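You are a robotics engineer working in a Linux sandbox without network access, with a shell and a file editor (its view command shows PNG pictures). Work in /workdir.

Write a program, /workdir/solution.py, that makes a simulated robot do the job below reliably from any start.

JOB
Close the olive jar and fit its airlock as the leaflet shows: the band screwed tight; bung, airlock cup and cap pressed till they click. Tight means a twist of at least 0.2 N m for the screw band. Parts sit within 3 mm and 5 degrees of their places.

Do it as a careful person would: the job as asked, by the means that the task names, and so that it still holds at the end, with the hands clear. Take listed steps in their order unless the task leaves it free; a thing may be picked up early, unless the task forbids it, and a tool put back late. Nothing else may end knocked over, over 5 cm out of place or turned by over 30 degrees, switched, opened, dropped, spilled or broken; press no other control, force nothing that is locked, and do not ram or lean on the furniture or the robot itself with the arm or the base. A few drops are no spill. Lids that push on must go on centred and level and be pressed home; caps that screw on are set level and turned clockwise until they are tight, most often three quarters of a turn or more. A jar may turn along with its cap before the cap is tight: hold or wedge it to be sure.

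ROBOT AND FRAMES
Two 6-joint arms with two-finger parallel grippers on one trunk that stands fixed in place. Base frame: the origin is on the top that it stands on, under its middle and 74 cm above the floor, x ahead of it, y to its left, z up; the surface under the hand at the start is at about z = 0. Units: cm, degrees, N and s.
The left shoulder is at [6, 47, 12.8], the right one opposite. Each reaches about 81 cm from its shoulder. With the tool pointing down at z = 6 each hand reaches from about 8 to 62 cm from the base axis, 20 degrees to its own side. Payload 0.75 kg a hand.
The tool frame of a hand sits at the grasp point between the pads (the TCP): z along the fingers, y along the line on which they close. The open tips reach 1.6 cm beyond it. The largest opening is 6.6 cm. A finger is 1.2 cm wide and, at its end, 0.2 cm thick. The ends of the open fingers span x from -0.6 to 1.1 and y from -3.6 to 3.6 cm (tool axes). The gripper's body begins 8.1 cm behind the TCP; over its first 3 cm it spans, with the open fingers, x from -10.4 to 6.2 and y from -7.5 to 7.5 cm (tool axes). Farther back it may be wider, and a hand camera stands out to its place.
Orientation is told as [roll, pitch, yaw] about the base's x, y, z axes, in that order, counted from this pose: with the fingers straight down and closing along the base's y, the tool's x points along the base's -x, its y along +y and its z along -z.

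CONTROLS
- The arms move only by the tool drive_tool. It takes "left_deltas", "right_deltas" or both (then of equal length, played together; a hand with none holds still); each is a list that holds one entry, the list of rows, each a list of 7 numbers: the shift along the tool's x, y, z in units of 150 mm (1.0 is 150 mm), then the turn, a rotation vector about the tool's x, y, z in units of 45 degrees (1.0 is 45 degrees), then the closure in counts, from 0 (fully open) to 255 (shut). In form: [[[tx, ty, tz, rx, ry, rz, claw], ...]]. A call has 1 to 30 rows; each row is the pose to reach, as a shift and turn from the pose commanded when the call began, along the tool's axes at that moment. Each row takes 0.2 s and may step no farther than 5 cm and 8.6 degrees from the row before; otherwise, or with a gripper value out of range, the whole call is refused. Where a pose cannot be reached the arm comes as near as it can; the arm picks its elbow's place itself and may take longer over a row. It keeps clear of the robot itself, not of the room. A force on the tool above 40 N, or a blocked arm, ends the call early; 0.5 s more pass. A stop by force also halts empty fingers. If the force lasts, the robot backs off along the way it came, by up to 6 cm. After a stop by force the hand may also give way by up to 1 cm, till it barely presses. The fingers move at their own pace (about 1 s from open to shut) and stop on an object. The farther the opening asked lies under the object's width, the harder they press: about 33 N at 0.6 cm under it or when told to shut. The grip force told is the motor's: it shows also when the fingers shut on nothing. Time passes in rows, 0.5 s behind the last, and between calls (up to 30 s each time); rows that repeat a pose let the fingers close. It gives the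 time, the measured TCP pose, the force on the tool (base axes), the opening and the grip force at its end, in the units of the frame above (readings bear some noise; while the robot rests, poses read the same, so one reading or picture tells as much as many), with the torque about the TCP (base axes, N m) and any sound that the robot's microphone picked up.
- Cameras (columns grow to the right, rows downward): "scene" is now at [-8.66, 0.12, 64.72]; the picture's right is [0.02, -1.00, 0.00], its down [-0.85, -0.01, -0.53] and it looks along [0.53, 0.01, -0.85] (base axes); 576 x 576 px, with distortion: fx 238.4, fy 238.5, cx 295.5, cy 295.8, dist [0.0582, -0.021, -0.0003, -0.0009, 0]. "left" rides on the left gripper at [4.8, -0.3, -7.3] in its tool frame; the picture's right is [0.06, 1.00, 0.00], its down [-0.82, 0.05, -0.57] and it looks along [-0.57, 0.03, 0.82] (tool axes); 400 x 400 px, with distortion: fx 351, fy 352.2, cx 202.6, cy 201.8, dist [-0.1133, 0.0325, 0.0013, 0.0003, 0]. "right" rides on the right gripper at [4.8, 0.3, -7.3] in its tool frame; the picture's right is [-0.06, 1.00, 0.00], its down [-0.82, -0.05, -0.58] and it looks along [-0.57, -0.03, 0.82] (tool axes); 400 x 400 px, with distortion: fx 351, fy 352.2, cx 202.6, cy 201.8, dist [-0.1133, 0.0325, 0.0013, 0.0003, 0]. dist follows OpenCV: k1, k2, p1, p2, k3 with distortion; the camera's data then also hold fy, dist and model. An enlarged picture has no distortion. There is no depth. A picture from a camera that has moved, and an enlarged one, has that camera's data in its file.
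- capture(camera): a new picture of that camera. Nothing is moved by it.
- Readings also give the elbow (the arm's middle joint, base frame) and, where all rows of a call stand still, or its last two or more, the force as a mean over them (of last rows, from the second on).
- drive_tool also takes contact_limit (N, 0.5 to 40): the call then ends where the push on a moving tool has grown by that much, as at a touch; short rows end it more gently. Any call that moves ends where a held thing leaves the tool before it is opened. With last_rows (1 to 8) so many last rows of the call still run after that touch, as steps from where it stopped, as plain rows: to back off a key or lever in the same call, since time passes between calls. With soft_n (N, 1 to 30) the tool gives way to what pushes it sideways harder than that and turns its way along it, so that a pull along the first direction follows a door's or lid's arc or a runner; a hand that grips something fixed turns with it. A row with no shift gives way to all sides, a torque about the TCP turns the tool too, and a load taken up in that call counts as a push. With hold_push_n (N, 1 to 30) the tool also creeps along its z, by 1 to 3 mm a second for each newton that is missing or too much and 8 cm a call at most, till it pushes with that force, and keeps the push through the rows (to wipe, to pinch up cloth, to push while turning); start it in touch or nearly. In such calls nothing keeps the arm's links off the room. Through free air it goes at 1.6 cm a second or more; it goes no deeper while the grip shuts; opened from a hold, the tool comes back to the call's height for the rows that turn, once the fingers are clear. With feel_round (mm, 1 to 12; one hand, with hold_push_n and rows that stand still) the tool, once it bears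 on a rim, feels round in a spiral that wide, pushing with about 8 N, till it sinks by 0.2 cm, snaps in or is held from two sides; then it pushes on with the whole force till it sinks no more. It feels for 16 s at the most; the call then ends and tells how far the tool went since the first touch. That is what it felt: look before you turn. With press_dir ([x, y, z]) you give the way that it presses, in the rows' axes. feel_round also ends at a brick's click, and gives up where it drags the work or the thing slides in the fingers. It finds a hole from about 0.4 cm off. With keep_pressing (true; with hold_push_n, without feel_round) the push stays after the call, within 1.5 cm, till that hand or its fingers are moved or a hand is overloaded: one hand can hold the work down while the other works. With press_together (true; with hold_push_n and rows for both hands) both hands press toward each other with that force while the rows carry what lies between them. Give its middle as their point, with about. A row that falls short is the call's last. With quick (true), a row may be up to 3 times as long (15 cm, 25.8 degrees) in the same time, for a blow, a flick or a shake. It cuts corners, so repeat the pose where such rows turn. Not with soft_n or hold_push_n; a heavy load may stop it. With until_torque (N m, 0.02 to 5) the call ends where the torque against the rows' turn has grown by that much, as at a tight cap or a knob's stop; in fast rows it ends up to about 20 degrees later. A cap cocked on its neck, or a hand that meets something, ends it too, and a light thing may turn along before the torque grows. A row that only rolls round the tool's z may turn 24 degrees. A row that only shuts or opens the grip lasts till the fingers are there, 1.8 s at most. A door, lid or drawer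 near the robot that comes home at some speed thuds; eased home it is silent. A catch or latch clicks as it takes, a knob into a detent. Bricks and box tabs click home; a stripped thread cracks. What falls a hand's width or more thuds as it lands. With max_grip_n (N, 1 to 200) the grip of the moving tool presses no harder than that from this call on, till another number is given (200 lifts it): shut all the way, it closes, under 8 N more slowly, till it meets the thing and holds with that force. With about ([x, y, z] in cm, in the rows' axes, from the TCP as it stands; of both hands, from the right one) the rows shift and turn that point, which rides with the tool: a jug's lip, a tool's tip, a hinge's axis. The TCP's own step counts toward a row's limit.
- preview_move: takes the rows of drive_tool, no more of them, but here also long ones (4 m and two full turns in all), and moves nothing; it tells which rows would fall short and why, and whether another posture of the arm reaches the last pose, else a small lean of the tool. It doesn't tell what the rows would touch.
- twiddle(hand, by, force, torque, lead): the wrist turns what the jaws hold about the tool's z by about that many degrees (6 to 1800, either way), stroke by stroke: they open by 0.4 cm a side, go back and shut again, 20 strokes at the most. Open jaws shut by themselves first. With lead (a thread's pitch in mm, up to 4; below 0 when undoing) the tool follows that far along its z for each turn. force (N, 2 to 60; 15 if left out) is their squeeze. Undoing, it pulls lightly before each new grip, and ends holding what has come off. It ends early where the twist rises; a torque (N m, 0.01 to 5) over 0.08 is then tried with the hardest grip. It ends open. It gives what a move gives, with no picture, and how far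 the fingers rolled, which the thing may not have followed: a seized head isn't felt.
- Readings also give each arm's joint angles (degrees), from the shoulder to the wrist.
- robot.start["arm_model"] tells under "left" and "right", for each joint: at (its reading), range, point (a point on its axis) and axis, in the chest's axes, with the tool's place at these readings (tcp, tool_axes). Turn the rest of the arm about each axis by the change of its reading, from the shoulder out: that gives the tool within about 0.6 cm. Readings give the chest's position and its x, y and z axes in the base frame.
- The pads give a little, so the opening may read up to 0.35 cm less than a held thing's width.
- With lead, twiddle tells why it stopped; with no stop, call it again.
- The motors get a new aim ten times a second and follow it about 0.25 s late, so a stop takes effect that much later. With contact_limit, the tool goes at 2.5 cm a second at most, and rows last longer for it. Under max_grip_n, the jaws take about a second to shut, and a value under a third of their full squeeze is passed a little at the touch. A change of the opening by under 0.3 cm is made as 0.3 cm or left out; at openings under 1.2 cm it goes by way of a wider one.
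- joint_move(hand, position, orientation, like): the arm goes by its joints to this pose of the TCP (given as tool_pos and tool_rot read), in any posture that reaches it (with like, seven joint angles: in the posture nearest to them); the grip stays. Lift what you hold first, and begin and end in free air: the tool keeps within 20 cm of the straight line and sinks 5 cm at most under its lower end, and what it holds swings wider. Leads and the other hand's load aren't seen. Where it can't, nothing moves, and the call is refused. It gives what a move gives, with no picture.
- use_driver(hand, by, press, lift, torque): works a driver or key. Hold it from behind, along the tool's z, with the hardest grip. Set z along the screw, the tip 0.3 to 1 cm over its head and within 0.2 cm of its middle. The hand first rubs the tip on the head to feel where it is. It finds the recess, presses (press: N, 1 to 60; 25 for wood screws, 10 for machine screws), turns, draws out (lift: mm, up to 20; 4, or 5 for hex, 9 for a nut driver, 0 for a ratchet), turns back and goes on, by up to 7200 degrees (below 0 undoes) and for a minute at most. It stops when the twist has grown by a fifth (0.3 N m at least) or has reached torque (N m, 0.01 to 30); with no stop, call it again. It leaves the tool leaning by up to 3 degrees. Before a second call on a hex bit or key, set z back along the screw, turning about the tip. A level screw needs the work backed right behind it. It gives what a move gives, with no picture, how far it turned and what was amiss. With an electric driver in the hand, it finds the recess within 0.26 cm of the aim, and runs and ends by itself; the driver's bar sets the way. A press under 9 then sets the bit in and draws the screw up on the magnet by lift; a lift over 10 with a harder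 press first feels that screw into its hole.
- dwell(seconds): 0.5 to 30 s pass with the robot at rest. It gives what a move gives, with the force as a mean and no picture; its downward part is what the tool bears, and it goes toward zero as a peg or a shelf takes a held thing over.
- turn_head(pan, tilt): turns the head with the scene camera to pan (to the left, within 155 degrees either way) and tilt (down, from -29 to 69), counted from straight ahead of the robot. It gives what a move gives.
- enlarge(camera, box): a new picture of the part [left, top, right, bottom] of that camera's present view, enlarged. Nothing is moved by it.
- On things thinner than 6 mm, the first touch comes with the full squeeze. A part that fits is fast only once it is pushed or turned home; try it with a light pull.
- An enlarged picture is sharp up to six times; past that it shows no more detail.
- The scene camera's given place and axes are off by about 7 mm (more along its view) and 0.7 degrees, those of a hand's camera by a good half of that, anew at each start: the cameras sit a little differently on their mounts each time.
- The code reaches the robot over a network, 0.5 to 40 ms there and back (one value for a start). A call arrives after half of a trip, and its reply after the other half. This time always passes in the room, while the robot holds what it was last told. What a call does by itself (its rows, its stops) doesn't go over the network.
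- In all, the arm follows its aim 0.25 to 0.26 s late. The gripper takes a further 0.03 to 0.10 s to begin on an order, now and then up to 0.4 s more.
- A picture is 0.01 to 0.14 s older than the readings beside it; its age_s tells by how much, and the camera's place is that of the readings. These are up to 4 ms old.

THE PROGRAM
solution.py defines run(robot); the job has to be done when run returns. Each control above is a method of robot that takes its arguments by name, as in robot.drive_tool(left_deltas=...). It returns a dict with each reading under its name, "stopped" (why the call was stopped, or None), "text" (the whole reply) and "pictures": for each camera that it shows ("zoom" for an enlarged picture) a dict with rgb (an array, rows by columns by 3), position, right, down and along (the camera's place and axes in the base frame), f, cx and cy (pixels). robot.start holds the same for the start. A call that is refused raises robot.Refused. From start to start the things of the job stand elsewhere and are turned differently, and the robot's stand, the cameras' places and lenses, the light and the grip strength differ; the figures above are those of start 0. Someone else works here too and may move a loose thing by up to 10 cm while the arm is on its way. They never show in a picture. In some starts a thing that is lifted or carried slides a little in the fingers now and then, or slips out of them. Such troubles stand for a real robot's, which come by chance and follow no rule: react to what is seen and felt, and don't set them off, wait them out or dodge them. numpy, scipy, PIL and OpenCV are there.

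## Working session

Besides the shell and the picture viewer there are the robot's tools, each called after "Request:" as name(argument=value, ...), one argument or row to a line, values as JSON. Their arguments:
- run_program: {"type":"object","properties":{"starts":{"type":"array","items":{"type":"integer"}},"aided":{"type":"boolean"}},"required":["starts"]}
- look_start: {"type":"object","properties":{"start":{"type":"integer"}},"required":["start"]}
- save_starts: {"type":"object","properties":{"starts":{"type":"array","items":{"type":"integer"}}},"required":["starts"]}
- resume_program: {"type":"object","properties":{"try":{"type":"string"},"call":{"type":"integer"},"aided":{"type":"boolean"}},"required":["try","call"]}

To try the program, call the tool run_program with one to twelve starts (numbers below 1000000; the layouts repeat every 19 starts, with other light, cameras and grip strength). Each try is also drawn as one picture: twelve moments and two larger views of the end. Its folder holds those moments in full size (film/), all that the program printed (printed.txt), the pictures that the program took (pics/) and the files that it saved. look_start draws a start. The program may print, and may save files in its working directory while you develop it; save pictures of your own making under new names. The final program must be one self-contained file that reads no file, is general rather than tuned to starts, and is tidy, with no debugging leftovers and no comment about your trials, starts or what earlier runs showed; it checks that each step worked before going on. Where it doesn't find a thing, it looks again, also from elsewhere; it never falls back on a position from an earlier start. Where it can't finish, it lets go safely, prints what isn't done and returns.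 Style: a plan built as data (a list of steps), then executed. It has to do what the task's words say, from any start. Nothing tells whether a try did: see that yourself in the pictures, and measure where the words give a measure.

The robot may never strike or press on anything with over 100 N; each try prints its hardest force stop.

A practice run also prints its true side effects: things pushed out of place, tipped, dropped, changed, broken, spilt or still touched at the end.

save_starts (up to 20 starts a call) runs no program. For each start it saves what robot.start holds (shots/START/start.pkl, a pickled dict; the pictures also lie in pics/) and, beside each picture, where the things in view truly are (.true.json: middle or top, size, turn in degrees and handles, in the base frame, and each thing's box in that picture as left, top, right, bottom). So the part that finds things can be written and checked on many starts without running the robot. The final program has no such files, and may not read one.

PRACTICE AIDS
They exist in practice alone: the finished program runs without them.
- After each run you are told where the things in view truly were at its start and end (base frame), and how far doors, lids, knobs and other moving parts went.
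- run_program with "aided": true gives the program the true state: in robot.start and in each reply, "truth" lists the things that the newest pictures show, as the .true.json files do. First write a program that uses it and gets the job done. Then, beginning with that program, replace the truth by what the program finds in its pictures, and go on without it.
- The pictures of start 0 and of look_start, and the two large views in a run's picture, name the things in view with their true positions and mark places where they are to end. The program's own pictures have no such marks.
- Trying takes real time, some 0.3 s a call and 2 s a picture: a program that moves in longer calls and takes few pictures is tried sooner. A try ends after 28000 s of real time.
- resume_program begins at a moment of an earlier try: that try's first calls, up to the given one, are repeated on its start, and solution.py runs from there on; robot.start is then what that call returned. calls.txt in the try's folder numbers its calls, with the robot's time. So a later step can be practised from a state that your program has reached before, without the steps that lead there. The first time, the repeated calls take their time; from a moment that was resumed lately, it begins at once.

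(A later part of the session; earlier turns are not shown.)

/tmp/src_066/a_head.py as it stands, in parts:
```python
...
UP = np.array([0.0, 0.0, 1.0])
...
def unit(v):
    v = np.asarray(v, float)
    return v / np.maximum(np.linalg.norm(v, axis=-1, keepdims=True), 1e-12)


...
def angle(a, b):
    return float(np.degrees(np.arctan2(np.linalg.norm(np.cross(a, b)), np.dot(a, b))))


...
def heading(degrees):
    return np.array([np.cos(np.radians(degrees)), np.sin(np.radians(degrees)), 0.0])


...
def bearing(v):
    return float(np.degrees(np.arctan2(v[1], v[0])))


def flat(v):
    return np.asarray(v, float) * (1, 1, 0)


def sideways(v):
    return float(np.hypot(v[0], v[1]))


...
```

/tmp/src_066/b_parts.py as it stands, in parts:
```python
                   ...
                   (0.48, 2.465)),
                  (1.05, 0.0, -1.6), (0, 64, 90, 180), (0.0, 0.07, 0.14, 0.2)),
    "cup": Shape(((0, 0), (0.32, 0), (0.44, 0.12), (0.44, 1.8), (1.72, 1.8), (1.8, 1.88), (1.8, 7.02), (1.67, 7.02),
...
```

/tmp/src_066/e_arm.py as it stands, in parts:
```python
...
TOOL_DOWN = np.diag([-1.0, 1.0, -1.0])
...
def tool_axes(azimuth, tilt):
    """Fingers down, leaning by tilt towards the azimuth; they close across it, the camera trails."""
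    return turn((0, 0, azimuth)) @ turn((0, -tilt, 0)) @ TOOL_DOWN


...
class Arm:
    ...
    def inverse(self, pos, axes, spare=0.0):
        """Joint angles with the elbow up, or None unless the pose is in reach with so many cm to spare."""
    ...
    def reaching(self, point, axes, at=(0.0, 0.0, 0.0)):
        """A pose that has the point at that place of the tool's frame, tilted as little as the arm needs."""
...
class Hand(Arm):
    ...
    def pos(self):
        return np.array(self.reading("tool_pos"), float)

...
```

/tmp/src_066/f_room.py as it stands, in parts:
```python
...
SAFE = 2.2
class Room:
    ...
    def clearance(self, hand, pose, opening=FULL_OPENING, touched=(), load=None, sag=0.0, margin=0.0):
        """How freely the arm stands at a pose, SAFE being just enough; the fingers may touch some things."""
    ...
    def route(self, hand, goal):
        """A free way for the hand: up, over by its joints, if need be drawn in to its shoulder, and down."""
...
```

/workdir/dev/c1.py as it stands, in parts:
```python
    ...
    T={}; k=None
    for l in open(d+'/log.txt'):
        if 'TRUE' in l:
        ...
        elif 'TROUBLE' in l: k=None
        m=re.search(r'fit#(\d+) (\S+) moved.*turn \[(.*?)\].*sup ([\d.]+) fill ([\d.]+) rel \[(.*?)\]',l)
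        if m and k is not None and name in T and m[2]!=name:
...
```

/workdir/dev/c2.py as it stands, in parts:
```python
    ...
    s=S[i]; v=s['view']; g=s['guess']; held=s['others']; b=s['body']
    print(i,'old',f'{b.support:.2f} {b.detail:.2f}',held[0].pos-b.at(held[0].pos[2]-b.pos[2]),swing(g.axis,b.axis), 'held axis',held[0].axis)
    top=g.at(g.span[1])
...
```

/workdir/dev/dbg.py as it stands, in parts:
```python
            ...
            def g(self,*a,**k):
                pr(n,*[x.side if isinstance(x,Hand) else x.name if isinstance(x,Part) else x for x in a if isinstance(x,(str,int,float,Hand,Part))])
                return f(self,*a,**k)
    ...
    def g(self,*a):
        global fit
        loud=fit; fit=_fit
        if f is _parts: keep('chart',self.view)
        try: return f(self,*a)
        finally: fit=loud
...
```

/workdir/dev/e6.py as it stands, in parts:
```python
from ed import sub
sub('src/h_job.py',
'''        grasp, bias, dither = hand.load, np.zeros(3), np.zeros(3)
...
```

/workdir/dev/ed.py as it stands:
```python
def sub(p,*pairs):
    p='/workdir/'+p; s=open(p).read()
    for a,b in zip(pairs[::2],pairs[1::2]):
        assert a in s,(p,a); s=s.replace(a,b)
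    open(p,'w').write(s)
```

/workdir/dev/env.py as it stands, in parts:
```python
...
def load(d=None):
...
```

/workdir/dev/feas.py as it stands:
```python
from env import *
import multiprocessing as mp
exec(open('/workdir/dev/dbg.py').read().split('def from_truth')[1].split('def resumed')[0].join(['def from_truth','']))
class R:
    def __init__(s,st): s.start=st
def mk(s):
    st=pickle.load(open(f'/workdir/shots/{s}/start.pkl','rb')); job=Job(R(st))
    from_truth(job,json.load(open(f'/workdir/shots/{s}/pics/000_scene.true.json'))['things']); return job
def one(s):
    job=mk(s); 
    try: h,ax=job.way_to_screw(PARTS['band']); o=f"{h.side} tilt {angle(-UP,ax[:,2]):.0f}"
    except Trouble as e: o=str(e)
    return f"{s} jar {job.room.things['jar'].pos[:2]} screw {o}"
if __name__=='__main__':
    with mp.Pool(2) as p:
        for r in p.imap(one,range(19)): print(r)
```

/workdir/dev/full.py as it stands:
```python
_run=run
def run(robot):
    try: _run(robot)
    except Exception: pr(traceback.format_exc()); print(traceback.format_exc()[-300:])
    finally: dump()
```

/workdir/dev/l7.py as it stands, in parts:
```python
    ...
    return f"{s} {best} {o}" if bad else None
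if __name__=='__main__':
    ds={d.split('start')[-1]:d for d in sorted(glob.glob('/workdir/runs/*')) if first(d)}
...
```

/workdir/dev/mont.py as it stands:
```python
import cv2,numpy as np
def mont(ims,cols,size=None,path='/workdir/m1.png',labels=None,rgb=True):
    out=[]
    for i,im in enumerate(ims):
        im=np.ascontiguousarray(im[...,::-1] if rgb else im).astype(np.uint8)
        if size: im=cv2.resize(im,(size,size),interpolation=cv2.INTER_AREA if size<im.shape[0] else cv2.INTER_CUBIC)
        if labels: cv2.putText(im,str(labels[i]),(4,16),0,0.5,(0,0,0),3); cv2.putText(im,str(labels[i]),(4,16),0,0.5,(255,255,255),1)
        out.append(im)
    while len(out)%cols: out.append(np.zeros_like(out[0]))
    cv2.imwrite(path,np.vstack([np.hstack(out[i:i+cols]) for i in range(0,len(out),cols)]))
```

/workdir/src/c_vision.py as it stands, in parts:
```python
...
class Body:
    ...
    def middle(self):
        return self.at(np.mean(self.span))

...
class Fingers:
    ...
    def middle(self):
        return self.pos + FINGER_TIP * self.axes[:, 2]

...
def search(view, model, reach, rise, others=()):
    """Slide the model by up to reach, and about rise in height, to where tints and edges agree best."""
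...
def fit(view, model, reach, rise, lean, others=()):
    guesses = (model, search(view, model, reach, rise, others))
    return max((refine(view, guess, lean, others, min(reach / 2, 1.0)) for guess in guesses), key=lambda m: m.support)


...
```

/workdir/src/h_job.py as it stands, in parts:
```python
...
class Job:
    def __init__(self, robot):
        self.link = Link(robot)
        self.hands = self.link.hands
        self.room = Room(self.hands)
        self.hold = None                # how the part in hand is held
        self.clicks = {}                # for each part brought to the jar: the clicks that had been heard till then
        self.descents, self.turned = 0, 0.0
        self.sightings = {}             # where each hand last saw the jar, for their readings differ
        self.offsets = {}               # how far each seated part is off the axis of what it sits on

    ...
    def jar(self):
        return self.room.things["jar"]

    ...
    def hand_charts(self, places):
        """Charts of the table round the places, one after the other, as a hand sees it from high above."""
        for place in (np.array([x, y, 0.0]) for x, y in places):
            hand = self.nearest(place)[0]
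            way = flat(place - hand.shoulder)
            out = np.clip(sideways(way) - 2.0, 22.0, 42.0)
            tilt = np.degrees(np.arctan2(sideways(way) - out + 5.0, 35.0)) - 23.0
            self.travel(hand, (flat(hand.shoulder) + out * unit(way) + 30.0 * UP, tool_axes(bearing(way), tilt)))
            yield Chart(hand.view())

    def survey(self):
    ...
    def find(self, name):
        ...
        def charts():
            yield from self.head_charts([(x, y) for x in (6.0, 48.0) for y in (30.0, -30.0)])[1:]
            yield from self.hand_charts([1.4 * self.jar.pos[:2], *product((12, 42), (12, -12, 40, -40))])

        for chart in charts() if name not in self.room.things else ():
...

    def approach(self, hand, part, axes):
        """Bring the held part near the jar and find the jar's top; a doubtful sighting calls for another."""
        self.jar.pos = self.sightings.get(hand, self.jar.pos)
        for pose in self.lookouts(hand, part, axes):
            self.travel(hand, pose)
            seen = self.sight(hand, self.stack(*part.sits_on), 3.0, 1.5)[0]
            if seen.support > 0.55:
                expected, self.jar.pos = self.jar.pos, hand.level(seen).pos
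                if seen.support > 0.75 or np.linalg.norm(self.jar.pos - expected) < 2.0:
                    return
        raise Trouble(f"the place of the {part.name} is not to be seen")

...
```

View /workdir/m1.png

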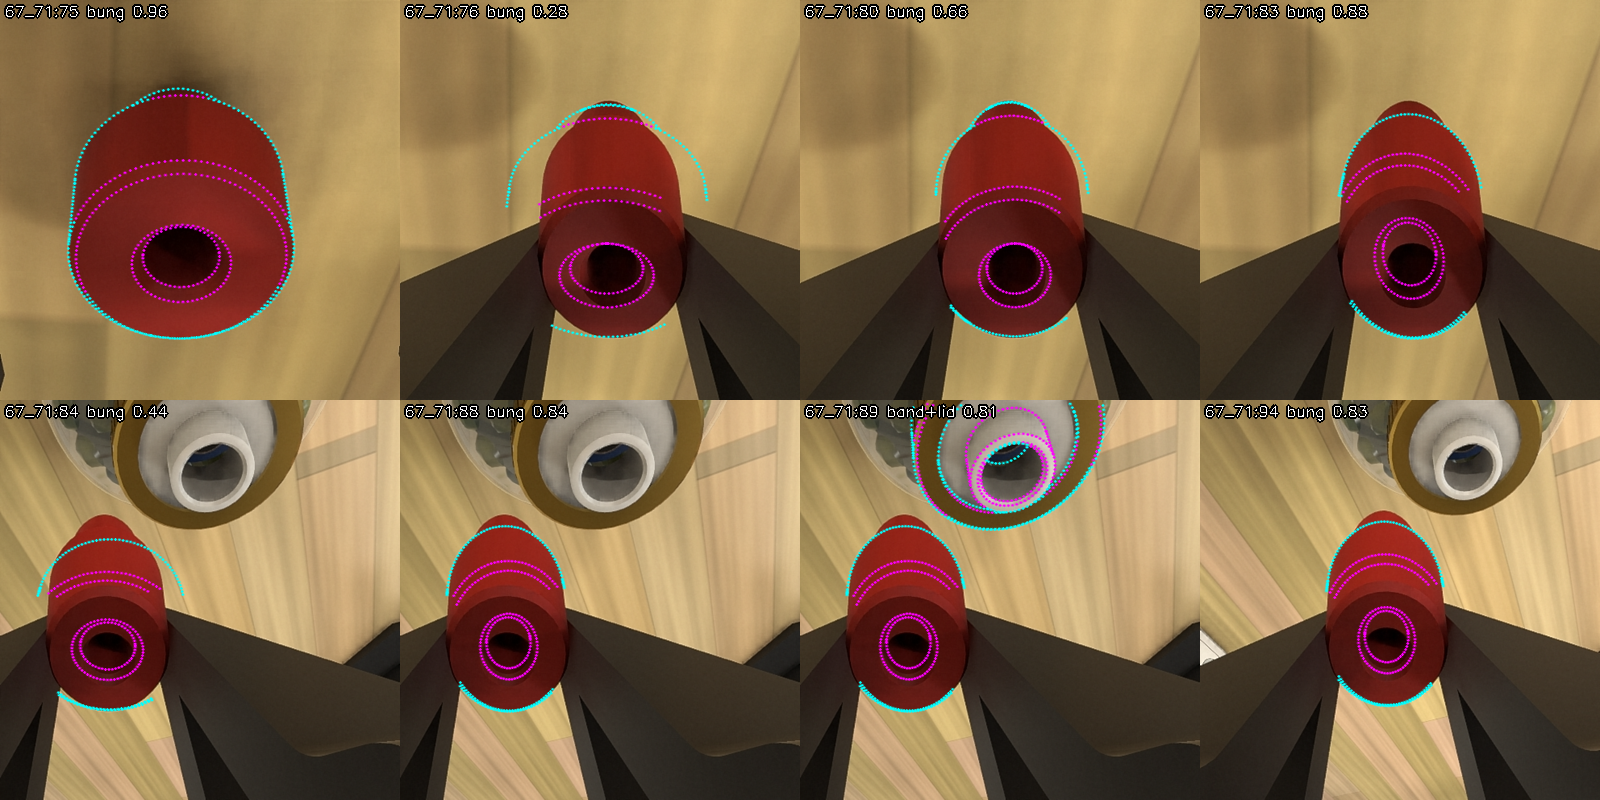

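```bash
cd /workdir/dev; cat > ov.py <<'E'
from env import *
from multiprocessing import Pool
import re
def one(d):
    L=open(d+'/log.txt').read().split('\n'); S=load(d); out=[]
    for k,l in enumerate(L):
        if 'approach' in l and 'bung' in l:
            n=L[k-1].split(']')[0]; ids=[int(re.search(r'fit#(\d+)',x)[1]) for x in L[k-14:k] if x.startswith(n+']') and 'fit#' in x]
            if len(ids)<5: continue
            s=S[ids[0]]; g=s['guess']; give=(S[ids[3]]['guess'].squash-np.eye(3))/0.2
            r=[fit(s['view'],replace(g,squash=np.eye(3)+o*give),0.7,0.5,3.0) for o in (0,.07,.14,.2,.26,.32,.38)]
            w=[x for x in L[k:] if 'GAUGE bung held' in x][:1]
            out.append(f"{d[-12:]} {ids[0]} "+' '.join(f'{b.support:.2f}' for b in r)+f"  swing {angle(g.axis,max((S[i]['body'] for i in ids[4:]),key=lambda b:b.support).axis):.0f} "+(w[0].split('sup')[1] if w else ''))
    return out
if __name__=='__main__':
    with Pool(2) as p:
        for r in p.imap(one,sorted(glob.glob('/workdir/runs/06[67]*')+glob.glob('/workdir/runs/054*'))): print(*r,sep='\n')
E
python3 ov.py
```

```text
/054_start51 108 0.30 0.37 0.57 0.96 0.95 0.57 0.37  swing 2  1.00 w 2.51
/054_start62 96 0.24 0.30 0.41 0.63 0.99 0.74 0.47  swing 11  0.99 w 2.5

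/054_start64 104 0.37 0.44 0.74 1.00 0.73 0.42 0.30  swing 2  1.00 w 2.51
/054_start65 97 0.29 0.42 0.54 0.88 0.95 0.56 0.47  swing 2  0.99 w 2.63
/054_start66 86 0.31 0.39 0.50 0.75 0.99 0.64 0.40  swing 14  0.99 w 2.49
/054_start67 95 0.35 0.40 0.58 0.86 0.96 0.52 0.35  swing 2  1.00 w 2.51
/054_start70 124 0.33 0.37 0.55 0.73 0.99 0.70 0.43  swing 3  0.99 w 2.48
/054_start76 123 0.29 0.39 0.62 1.00 0.79 0.53 0.38  swing 2  0.99 w 2.5
/054_start83 115 0.52 0.55 0.82 0.98 0.64 0.46 0.33  swing 1  0.97 w 2.5
/054_start89 106 0.34 0.43 0.58 0.86 0.97 0.49 0.27  swing 2  1.00 w 2.5
/054_start95 105 0.45 0.50 0.62 0.99 0.80 0.34 0.38  swing 2  0.98 w 2.66
066_start106 135 0.38 0.46 0.67 0.98 0.75 0.49 0.31  swing 2  1.00 w 2.5
066_start124 96 0.39 0.45 0.70 0.97 0.66 0.52 0.36  swing 2  0.98 w 2.65
066_start149 115 0.31 0.36 0.51 0.78 0.99 0.56 0.34  swing 3  0.99 w 2.5
066_start156 90 0.32 0.39 0.57 0.84 0.99 0.68 0.51  swing 2  1.00 w 2.5
066_start160 87 0.27 0.36 0.64 0.99 0.81 0.43 0.27  swing 5  0.99 w 2.48
066_start165 120 0.27 0.30 0.44 0.74 0.99 0.64 0.43  swing 2  1.00 w 2.5
066_start186 89 0.28 0.38 0.55 0.91 0.93 0.58 0.57  swing 2  1.00 w 2.48
066_start187 97 0.35 0.43 0.61 0.88 0.92 0.52 0.35  swing 1  0.99 w 2.5
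066_start196 122 0.33 0.42 0.68 0.99 0.69 0.35 0.33  swing 2  1.00 w 2.67
066_start242 181 0.26 0.35 0.57 0.86 0.93 0.52 0.30  swing 3  0.99 w 2.49
066_start293 135 0.32 0.48 0.70 0.98 0.70 0.51 0.42  swing 2  0.98 w 2.65

067_start106 129 0.34 0.45 0.67 0.97 0.73 0.51 0.40  swing 2  0.99 w 2.5
067_start242 184 0.36 0.43 0.65 0.87 0.85 0.59 0.40  swing 2  0.86 w 2.49
/067_start63 94 0.39 0.42 0.52 0.78 0.96 0.55 0.43  swing 5  0.99 w 2.49
/067_start68 134 0.32 0.39 0.52 0.74 0.97 0.52 0.36  swing 18  0.99 w 2.5
/067_start69 90 0.29 0.35 0.56 0.91 0.96 0.50 0.29  swing 2  1.00 w 2.48
/067_start71 76 0.28 0.34 0.47 0.66 1.00 0.75 0.39  swing 13  1.00 w 2.5
/067_start71 101 0.28 0.31 0.40 0.59 0.95 0.90 0.40  swing 15  1.00 w 2.5
/067_start71 144 0.39 0.31 0.39 0.59 0.96 0.87 0.40  swing 21  1.00 w 2.5
/067_start71 186 0.33 0.34 0.40 0.54 0.95 0.92 0.46  swing 18  1.00 w 2.5
/067_start71 214 0.31 0.31 0.39 0.53 0.96 0.83 0.45  swing 17  1.00 w 2.5
/067_start71 257 0.24 0.36 0.37 0.50 0.94 0.81 0.41  swing 11  1.00 w 2.5
/067_start72 98 0.23 0.29 0.37 0.53 0.95 0.77 0.47  swing 9  1.00 w 2.5
/067_start73 102 0.32 0.41 0.75 0.99 0.73 0.41 0.24  swing 2  1.00 w 2.48
/067_start74 119 0.36 0.41 0.72 0.99 0.91 0.42 0.37  swing 2  1.00 w 2.51
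/067_start75 80 0.32 0.38 0.52 0.88 0.95 0.51 0.34  swing 2  0.98 w 2.65
/067_start77 106 0.28 0.34 0.43 0.78 0.99 0.52 0.43  swing 2  1.00 w 2.66
/067_start78 89 0.34 0.42 0.57 0.95 0.89 0.45 0.40  swing 2  0.98 w 2.66
```

```bash
cd /workdir; cat > /tmp/e2.py <<'E'
from ed import sub
sub('src/b_parts.py','(0.0, 0.07, 0.14, 0.2))','(0.0, 0.07, 0.14, 0.2, 0.26, 0.31))')
E
PYTHONPATH=dev python3 /tmp/e2.py; python3 - <<'E'
import glob,re,numpy as np
rows=[]
for f in sorted(glob.glob('runs/0[3-6]*/log.txt')):
    t=open(f).read(); J=[eval(m) for m in re.findall(r'JAR (\[.*?\])',t)]
    if not J or 'screw band' not in t: continue
    k=t.index('screw band'); J0=[eval(m) for m in re.findall(r'JAR (\[.*?\])',t[:k])][-1]
    d=np.hypot(J[-1][0]-J[0][0],J[-1][1]-J[0][1]); a=(J[-1][3]-J[0][3]+180)%360-180; a2=(J[-1][3]-J0[3]+180)%360-180
    rows.append((f.split('/')[1],round(d,1),a,a2))
print(len(rows)); print([r for r in rows if r[1]>1.0 or abs(r[2])>5])
E
grep -v "fit#" runs/067_start77/log.txt | sed -n '/screw band/,/put bung/p' | cut -c1-200
```

```text
81
[('035_start1', np.float64(1.3), -16.0, -16.0), ('035_start2', np.float64(1.2), -15.0, -15.0), ('035_start8', np.float64(0.9), -7.0, -7.0), ('039_start20', np.float64(0.9), -10.0, -10.0), ('039_start28', np.float64(0.7), -9.0, -8.0), ('051_start47', np.float64(1.3), -13.0, -13.0), ('052_start58', np.float64(0.9), -8.0, -10.0), ('052_start59', np.float64(0.6), -8.0, -8.0), ('054_start51', np.float64(2.4), -5.0, 0.0), ('054_start64', np.float64(5.6), -6.0, 0.0), ('054_start70', np.float64(2.2), -7.0, -3.0), ('054_start76', np.float64(1.8), -7.0, -7.0), ('054_start83', np.float64(4.6), 1.0, 0.0), ('054_start89', np.float64(2.1), -6.0, -4.0), ('054_start95', np.float64(5.4), -7.0, -1.0), ('067_start77', np.float64(1.9), -20.0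, -20.0)]
[180 317] screw band
[182 321]    TRUE seal [-0.1  0.1 16.3] tilt 1
[186 326]    TRUE weight [-0.2  0.1 14.4] tilt 0
[187 329] bear 2.19 0.0 went [-0.07  0.   -2.63] F [1.8, -3.6, 3.4]
[189 332] bear 0.00 10.0 went [ 0.    0.   -0.01] F [3.2, -8.3, 14.1]
[190 338] STROKE q6 -55.9 p [27.25  4.59 17.87] F [-3.2, -2.0, 5.8] [1.08, -2.1, 3.54] M [-0.26, -0.89, 0.15] w 5.71 32.9
[196 347]    TRUE weight [-0.1  0.2 14.4] tilt 0; band [ 0.   0.  16.7] tilt 0 yaw 170.0; JAR [27.6, 5.7, 8.3, -159.0, 0]
[201 356] bear 2.19 0.0 went [-0.03 -0.04 -2.27] F [0.7, -2.6, 4.4]
[203 358] bear 0.00 10.0 went [-0.01  0.   -0.02] F [2.9, -8.1, 18.7]
[204 365] STROKE q6 -55.9 p [26.57  4.79 17.78] F [-7.9, 3.5, 4.2] [0.97, -3.27, 7.17] M [-0.36, -0.73, 0.12] w 5.94 32.9
[211 376]    TRUE seal [-0.1  0.  16.3] tilt 1; lid [-0.1 -0.1 17.3] tilt 1; band [ 0.   0.  16.6] tilt 0 yaw 67.0; JAR [27.4, 6.0, 8.3, -162.0, 0]
[216 385] bear 2.18 0.0 went [ 0.02 -0.08 -2.14] F [1.4, -2.3, 4.7]
[218 388] bear 0.00 10.0 went [-0.02  0.   -0.04] F [4.0, -9.3, 18.6]
[219 394] STROKE q6 -56.5 p [26.56  4.88 17.9 ] F [-1.7, -5.4, 7.0] [2.25, -3.56, 10.86] M [-0.31, -0.7, 0.13] w 5.76 33.0
[226 405]    TRUE weight [ 0.   0.1 14.4] tilt 0; seal [ 0.   0.  16.3] tilt 1; lid [ 0.  -0.1 17.2] tilt 1; band [ 0.   0.  16.5] tilt 0 yaw -40.0; JAR [27.3, 6.1, 8.3, -164.0, 0]
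[227 408] bear 2.22 0.0 went [-0.06 -0.03 -2.53] F [2.1, -3.7, 3.8]
[229 410] bear 0.00 10.0 went [0.01 0.   0.  ] F [3.5, -8.2, 15.0]
[230 417] STROKE q6 -55.0 p [26.23  5.03 17.44] F [-5.7, -0.9, 3.6] [1.59, -2.18, 6.76] M [-0.37, -0.86, 0.15] w 5.9 33.3
[237 428]    TRUE lid [-0.1  0.  17.2] tilt 1; band [ 0.   0.  16.4] tilt 0 yaw -141.0; JAR [27.1, 6.4, 8.3, -169.0, 0]
[239 431]    TRUE seal [-0.1  0.1 16.3] tilt 1
[240 433] bear 2.18 0.0 went [-0.01  0.   -2.37] F [0.9, -2.1, 4.4]
[242 436] bear 0.00 10.0 went [-0.01  0.   -0.02] F [4.3, -10.9, 19.4]
[243 442] STROKE q6 -56.2 p [26.26  5.43 17.28] F [-2.5, -3.0, 3.4] [0.7, -1.08, 3.81] M [-0.41, -0.63, 0.13] w 5.72 29.6
[250 453]    TRUE seal [ 0.   0.1 16.3] tilt 0; lid [ 0.  -0.1 17.2] tilt 0; band [ 0.   0.  16.2] tilt 0 yaw 110.0; JAR [27.0, 6.5, 8.3, -170.0, 0]
[251 456] bear 2.23 0.0 went [ 0.03  0.04 -2.41] F [1.8, -2.8, 3.3]
[253 458] bear 0.00 10.0 went [-0.01  0.   -0.02] F [3.3, -7.8, 17.7]
[254 462] STOP stopped in row 15 (left hand): the torque grew by the amount asked; the commanded pose is now the measured one
[254 462] STROKE q6 0.6 p [26.08  5.33 17.41] F [-2.2, 4.3, -3.4] [2.15, -2.76, 5.84] M [-0.27, -0.02, -0.21] w 5.87 32.3
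[261 471]    TRUE weight [ 0.   0.2 14.4] tilt 0; lid [ 0.   0.  17.2] tilt 0; band [ 0.   0.  16.2] tilt 0 yaw 64.0; JAR [26.7, 6.7, 8.3, -173.0, 0]
[264 476] bear 2.19 0.0 went [-0.12 -0.01 -2.27] F [0.8, -1.4, 2.9]
[266 479] bear 0.00 10.0 went [ 0.    0.   -0.02] F [0.7, -4.1, 15.6]
[267 480] STOP stopped in row 3 (left hand): the torque grew by the amount asked; the commanded pose is now the measured one
[267 480] STROKE q6 47.4 p [26.11  5.73 17.64] F [-2.4, 4.0, -5.0] [1.53, -2.56, 8.85] M [-0.08, -0.14, -0.15] w 5.72 32.3
[270 483] put bung
```

```bash
cd /workdir/dev; sed -n '/put band/,/approach/p' ../runs/067_start106/log.txt | grep -v TRUE | cut -c1-200 | head -30; python3 - <<'E'
from env import *
S=load('/workdir/runs/067_start68')
idx=[i for i,s in enumerate(S) if s['tag']=='chart' and 200<s['n']<=249 and s['view'].eye[2]<50]
print([(i,S[i]['n']) for i in idx])
S2=load('/workdir/runs/067_start106')
id2=[i for i,s in enumerate(S2) if s['tag']=='chart' and s['view'].eye[2]<50]
print([(i,S2[i]['n']) for i in id2])
sel=[S[i] for i in idx]+[S2[i] for i in id2][:5]
mont([s['view'].rgb for s in sel],4,400,labels=[f"n{s['n']} {s['view'].eye.round(0)}" for s in sel])
E
```

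```text
[117 215] put band
[137 261] relay
[137 261] take left band
[140 279]   fit#91 band moved [2.51 0.97 0.22] turn [ 2.69 -0.49  0.  ] at [43.74 -1.41  0.22] sup 0.05 fill 0.24 
[140 279]   fit#92 band moved [ 0.5   0.25 -0.04] turn [ 1.09  0.15 -0.  ] at [44.25 -1.26  1.98] sup 0.08 fill 0.26 
[141 279] TROUBLE the band is not where it was expected
[141 279] start_afresh 4
[149 287] SURVEY jar[27.55 -6.94]s0:0.82 bung[ 51.74 -35.  ]s0:0.97 cap[ 21.31 -28.33]s0:0.96 float[  6.73 -20.64]s0:0.95 band[45.05  3.93]s0:0.95 cup[ 47.57 -16.35]s90:0.88 fix 140
[149 287] put band
[149 287] take right band
[151 308]   fit#97 band moved [1.05 1.6  0.38] turn [ 0.74  0.78 -0.  ] at [46.09  5.55  0.38] sup 0.94 fill 0.91 
[153 312]   fit#98 band moved [-0.2   0.15  0.03] turn [-0.16  0.08  0.  ] at [45.97  5.61  0.4 ] sup 0.97 fill 0.91 
[155 314]   fit#99 band moved [-0.01  0.01 -0.03] turn [-0.   -0.01  0.  ] at [45.97  5.63  0.37] sup 0.96 fill 0.91 
[159 319]   fit#100 band moved [-0.04  0.1   0.05] turn [ 0.31 -0.16 -0.  ] at [45.62  5.42  2.77] sup 0.98 fill 0.90 
[159 319] approach right band
[(88, 208), (89, 211), (90, 214), (91, 217), (92, 220), (93, 223), (94, 226), (95, 229), (96, 232), (104, 247), (105, 249)]
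[(86, 125), (87, 128), (88, 131), (89, 134), (90, 137), (93, 141)]
```

View /workdir/m1.png

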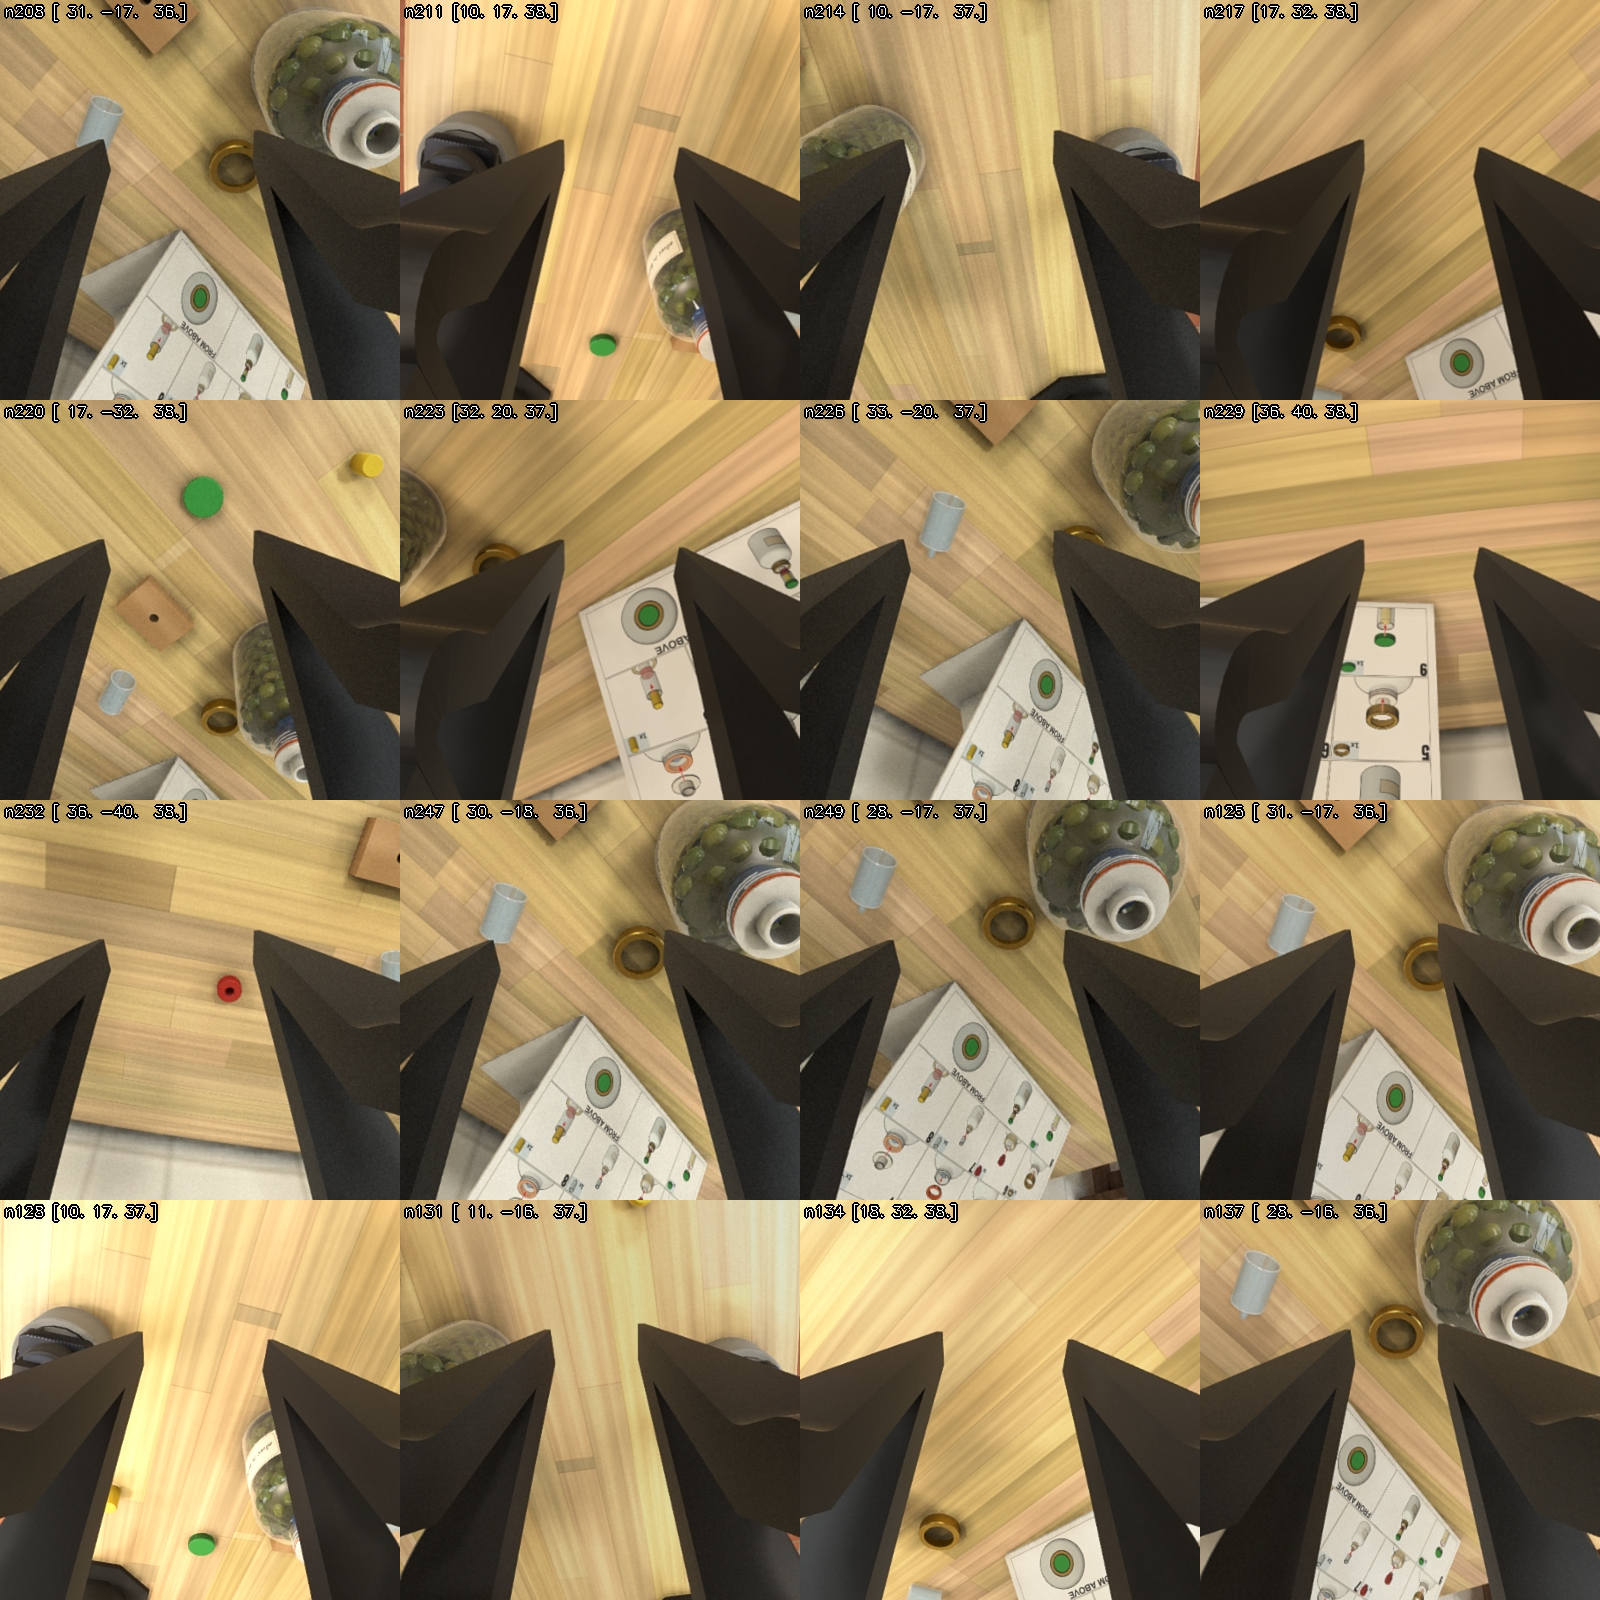

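```bash
cd /workdir; cat > /tmp/e3.py <<'E'
from ed import sub
sub('src/h_job.py',
'''35.0)) - 23.0
''','''35.0)) - 17.0
            hand.claw = 0.0
''',
'''            yield from self.hand_charts([1.4 * self.jar.pos[:2], *product((12, 42), (12, -12, 40, -40))])
''','''            self.searches += 1
            places = np.array([1.4 * self.jar.pos[:2], *product((12, 42), (12, -12, 40, -40))])
            yield from self.hand_charts(places + 3.0 * heading(137.5 * self.searches)[:2])
''',
'''        self.descents, self.turned = 0, 0.0
''','''        self.descents, self.searches = 0, 0     # counted so that no two go the same way
        self.turned = 0.0               # how far the band has been turned
''')
E
PYTHONPATH=dev python3 /tmp/e3.py; sed -n 24,36p src/h_job.py; cd dev; cat > hc.py <<'E'
from env import *
from feas import mk
for s in range(19):
    job=mk(s); bad=[]
    def travel(hand,goal):
        q=hand.inverse(*goal,2.0); c=job.room.clearance(hand,goal)
        job.link.state[hand.side+'_tool_pos']=hand.home[0]; job.link.state[hand.side+'_tool_rot']=Rotation.from_matrix(hand.home[1]@TOOL_DOWN).as_euler('xyz',degrees=True)
        try: job.room.route(hand,hand.reaching(goal[0]+2*UP,goal[1])); r=True
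        except Trouble: r=False
        if q is None or c<1.0 or not r: bad.append((cur.round(0).tolist(),q is not None,round(c,1),r))
        raise StopIteration
    job.travel=travel; job.room.stack_top=25
    for k in range(3):
        for cur in np.array([1.4*job.jar.pos[:2],*product((12,42),(12,-12,40,-40))])+3*heading(137.5*k)[:2]:
            try: next(job.hand_charts([cur]))
            except RuntimeError: pass
    for b in job.room.things.values():
        cur=b.middle[:2]
        try: next(job.hand_charts([cur]))
        except RuntimeError: pass
    print(s,bad,flush=True)
E
time python3 hc.py
```

```text
    """The body set on the table at a slant, under where it is."""
    laid = Body(body.parts, SHAPES[body.name].foot_height(slant) * UP, slanted(slant, bearing(body.axis)))
    return laid.moved(flat(body.middle - laid.middle))


class Job:
    def __init__(self, robot):
        self.link = Link(robot)
        self.hands = self.link.hands
        self.room = Room(self.hands)
        self.hold = None                # how the part in hand is held
        self.clicks = {}                # for each part brought to the jar: the clicks that had been heard till then
        self.descents, self.searches = 0, 0     # counted so that no two go the same way
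0 [([15.0, 40.0], False, -inf, True), ([15.0, -40.0], False, -inf, True), ([10.0, 42.0], False, -inf, True), ([10.0, -38.0], False, -inf, True), ([12.0, 37.0], False, -inf, True), ([12.0, -43.0], False, -inf, True), ([16.0, 34.0], False, np.float64(17.4), True)]
1 [([15.0, 40.0], False, -inf, True), ([15.0, -40.0], False, -inf, True), ([10.0, 42.0], False, -inf, True), ([10.0, -38.0], False, -inf, True), ([12.0, 37.0], False, -inf, True), ([12.0, -43.0], False, -inf, True)]
2 [([15.0, 40.0], False, -inf, True), ([15.0, -40.0], False, -inf, True), ([10.0, 42.0], False, -inf, True), ([10.0, -38.0], False, -inf, True), ([12.0, 37.0], False, -inf, True), ([12.0, -43.0], False, -inf, True)]
3 [([15.0, 40.0], False, -inf, True), ([15.0, -40.0], False, -inf, True), ([10.0, 42.0], False, -inf, True), ([10.0, -38.0], False, -inf, True), ([12.0, 37.0], False, -inf, True), ([12.0, -43.0], False, -inf, True)]
4 [([15.0, 40.0], False, -inf, True), ([15.0, -40.0], False, -inf, True), ([10.0, 42.0], False, -inf, True), ([10.0, -38.0], False, -inf, True), ([12.0, 37.0], False, -inf, True), ([12.0, -43.0], False, -inf, True)]
5 [([15.0, 40.0], False, -inf, True), ([15.0, -40.0], False, -inf, True), ([10.0, 42.0], False, -inf, True), ([10.0, -38.0], False, -inf, True), ([12.0, 37.0], False, -inf, True), ([12.0, -43.0], False, -inf, True)]
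6 [([15.0, 40.0], False, -inf, True), ([15.0, -40.0], False, -inf, True), ([10.0, 42.0], False, -inf, True), ([10.0, -38.0], False, -inf, True), ([12.0, 37.0], False, -inf, True), ([12.0, -43.0], False, -inf, True)]
7 [([15.0, 40.0], False, -inf, True), ([15.0, -40.0], False, -inf, True), ([10.0, 42.0], False, -inf, True), ([10.0, -38.0], False, -inf, True), ([12.0, 37.0], False, -inf, True), ([12.0, -43.0], False, -inf, True)]
8 [([15.0, 40.0], False, -inf, True), ([15.0, -40.0], False, -inf, True), ([10.0, 42.0], False, -inf, True), ([10.0, -38.0], False, -inf, True), ([12.0, 37.0], False, -inf, True), ([12.0, -43.0], False, -inf, True)]
9 [([15.0, 40.0], False, -inf, True), ([15.0, -40.0], False, -inf, True), ([10.0, 42.0], False, -inf, True), ([10.0, -38.0], False, -inf, True), ([12.0, 37.0], False, -inf, True), ([12.0, -43.0], False, -inf, True)]
10 [([15.0, 40.0], False, -inf, True), ([15.0, -40.0], False, -inf, True), ([10.0, 42.0], False, -inf, True), ([10.0, -38.0], False, -inf, True), ([12.0, 37.0], False, -inf, True), ([12.0, -43.0], False, -inf, True), ([2.0, -32.0], False, np.float64(8.8), True)]
11 [([15.0, 40.0], False, -inf, True), ([15.0, -40.0], False, -inf, True), ([10.0, 42.0], False, -inf, True), ([10.0, -38.0], False, -inf, True), ([12.0, 37.0], False, -inf, True), ([12.0, -43.0], False, -inf, True)]
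12 [([15.0, 40.0], False, -inf, True), ([15.0, -40.0], False, -inf, True), ([10.0, 42.0], False, -inf, True), ([10.0, -38.0], False, -inf, True), ([12.0, 37.0], False, -inf, True), ([12.0, -43.0], False, -inf, True)]
13 [([15.0, 40.0], False, -inf, True), ([15.0, -40.0], False, -inf, True), ([10.0, 42.0], False, -inf, True), ([10.0, -38.0], False, -inf, True), ([12.0, 37.0], False, -inf, True), ([12.0, -43.0], False, -inf, True)]
14 [([15.0, 40.0], False, -inf, True), ([15.0, -40.0], False, -inf, True), ([10.0, 42.0], False, -inf, True), ([10.0, -38.0], False, -inf, True), ([12.0, 37.0], False, -inf, True), ([12.0, -43.0], False, -inf, True), ([4.0, 33.0], False, np.float64(8.2), True)]
15 [([15.0, 40.0], False, -inf, True), ([15.0, -40.0], False, -inf, True), ([10.0, 42.0], False, -inf, True), ([10.0, -38.0], False, -inf, True), ([12.0, 37.0], False, -inf, True), ([12.0, -43.0], False, -inf, True)]
16 [([15.0, 40.0], False, -inf, True), ([15.0, -40.0], False, -inf, True), ([10.0, 42.0], False, -inf, True), ([10.0, -38.0], False, -inf, True), ([12.0, 37.0], False, -inf, True), ([12.0, -43.0], False, -inf, True), ([10.0, 4.0], True, np.float64(-0.1), True)]
17 [([15.0, 40.0], False, -inf, True), ([15.0, -40.0], False, -inf, True), ([10.0, 42.0], False, -inf, True), ([10.0, -38.0], False, -inf, True), ([12.0, 37.0], False, -inf, True), ([12.0, -43.0], False, -inf, True), ([1.0, 10.0], True, np.float64(-2.0), False)]
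18 [([15.0, 40.0], False, -inf, True), ([15.0, -40.0], False, -inf, True), ([10.0, 42.0], False, -inf, True), ([10.0, -38.0], False, -inf, True), ([12.0, 37.0], False, -inf, True), ([12.0, -43.0], False, -inf, True), ([20.0, 44.0], False, np.float64(17.3), True)]
real	0m44.671s
user	0m44.702s
sys	0m0.065s
```

```bash
cd /workdir; cat > /tmp/e4.py <<'E'
from ed import sub
sub('src/h_job.py',
'''            way = flat(place - hand.shoulder)
            out = np.clip(sideways(way) - 2.0, 22.0, 42.0)
            tilt = np.degrees(np.arctan2(sideways(way) - out + 5.0, 35.0)) - 17.0
            hand.claw = 0.0
            self.travel(hand, (flat(hand.shoulder) + out * unit(way) + 30.0 * UP, tool_axes(bearing(way), tilt)))
''','''            way, poses = flat(place - hand.shoulder), []
            for out in np.clip(sideways(way) - np.array([2.0, 9.0, 16.0]), 22.0, 42.0):
                tilt = np.degrees(np.arctan2(sideways(way) - out + 5.0, 35.0)) - 17.0
                poses.append((flat(hand.shoulder) + out * unit(way) + 30.0 * UP, tool_axes(bearing(way), tilt)))
            hand.claw = 0.0
            self.travel(hand, max(poses, key=lambda pose: min(self.room.clearance(hand, pose), 2 * SAFE)))
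''',
'''*product((12, 42), (12, -12, 40, -40))])''','''*product((14, 42), (12, -12, 30, -30))])''')
E
PYTHONPATH=dev python3 /tmp/e4.py; cd dev; sed -i 's/product((12,42),(12,-12,40,-40))/product((14,42),(12,-12,30,-30))/' hc.py; python3 hc.py; cd ..; dev/mk.sh full.py; awk 'length>120{print FILENAME": "FNR}' src/*.py
```

```text
0 [([12.0, 32.0], False, np.float64(16.5), True), ([14.0, -33.0], False, np.float64(17.4), True), ([16.0, 34.0], False, np.float64(17.4), True)]
1 [([12.0, 32.0], False, np.float64(13.5), True), ([14.0, -33.0], False, np.float64(17.4), True)]
2 [([12.0, 32.0], False, np.float64(16.5), True), ([14.0, -33.0], False, np.float64(14.4), True)]
3 [([12.0, 32.0], False, np.float64(16.4), True), ([14.0, -33.0], False, np.float64(17.4), True)]
4 [([12.0, 32.0], False, np.float64(10.0), True), ([14.0, -33.0], False, np.float64(17.4), True)]
5 [([12.0, 32.0], False, np.float64(10.4), True), ([14.0, -33.0], False, np.float64(17.4), True)]
6 [([12.0, 32.0], False, np.float64(13.5), True), ([14.0, -33.0], False, np.float64(17.4), True)]
7 [([12.0, 32.0], False, np.float64(16.5), True), ([14.0, -33.0], False, np.float64(17.4), True)]
8 [([12.0, 32.0], False, np.float64(16.5), True), ([14.0, -33.0], False, np.float64(11.9), True)]
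9 [([12.0, 32.0], False, np.float64(12.5), True), ([14.0, -33.0], False, np.float64(17.4), True)]
10 [([12.0, 32.0], False, np.float64(16.5), True), ([14.0, -33.0], False, np.float64(12.8), True), ([2.0, -32.0], False, np.float64(8.8), True)]
11 [([12.0, 32.0], False, np.float64(16.5), True), ([14.0, -33.0], False, np.float64(13.0), True)]
12 [([12.0, 32.0], False, np.float64(16.5), True), ([14.0, -33.0], False, np.float64(11.6), True)]
13 [([12.0, 32.0], False, np.float64(16.5), True), ([14.0, -33.0], False, np.float64(17.4), True)]
14 [([12.0, 32.0], False, np.float64(11.9), True), ([14.0, -33.0], False, np.float64(17.4), True), ([4.0, 33.0], False, np.float64(8.2), True)]
15 [([12.0, 32.0], False, np.float64(16.5), True), ([14.0, -33.0], False, np.float64(16.0), True)]
16 [([12.0, 32.0], False, np.float64(12.7), True), ([14.0, -33.0], False, np.float64(17.4), True)]
17 [([12.0, 32.0], False, np.float64(9.7), True), ([14.0, -33.0], False, np.float64(17.4), True)]
18 [([12.0, 32.0], False, np.float64(10.4), True), ([14.0, -33.0], False, np.float64(17.4), True), ([20.0, 44.0], False, np.float64(17.3), True)]
```

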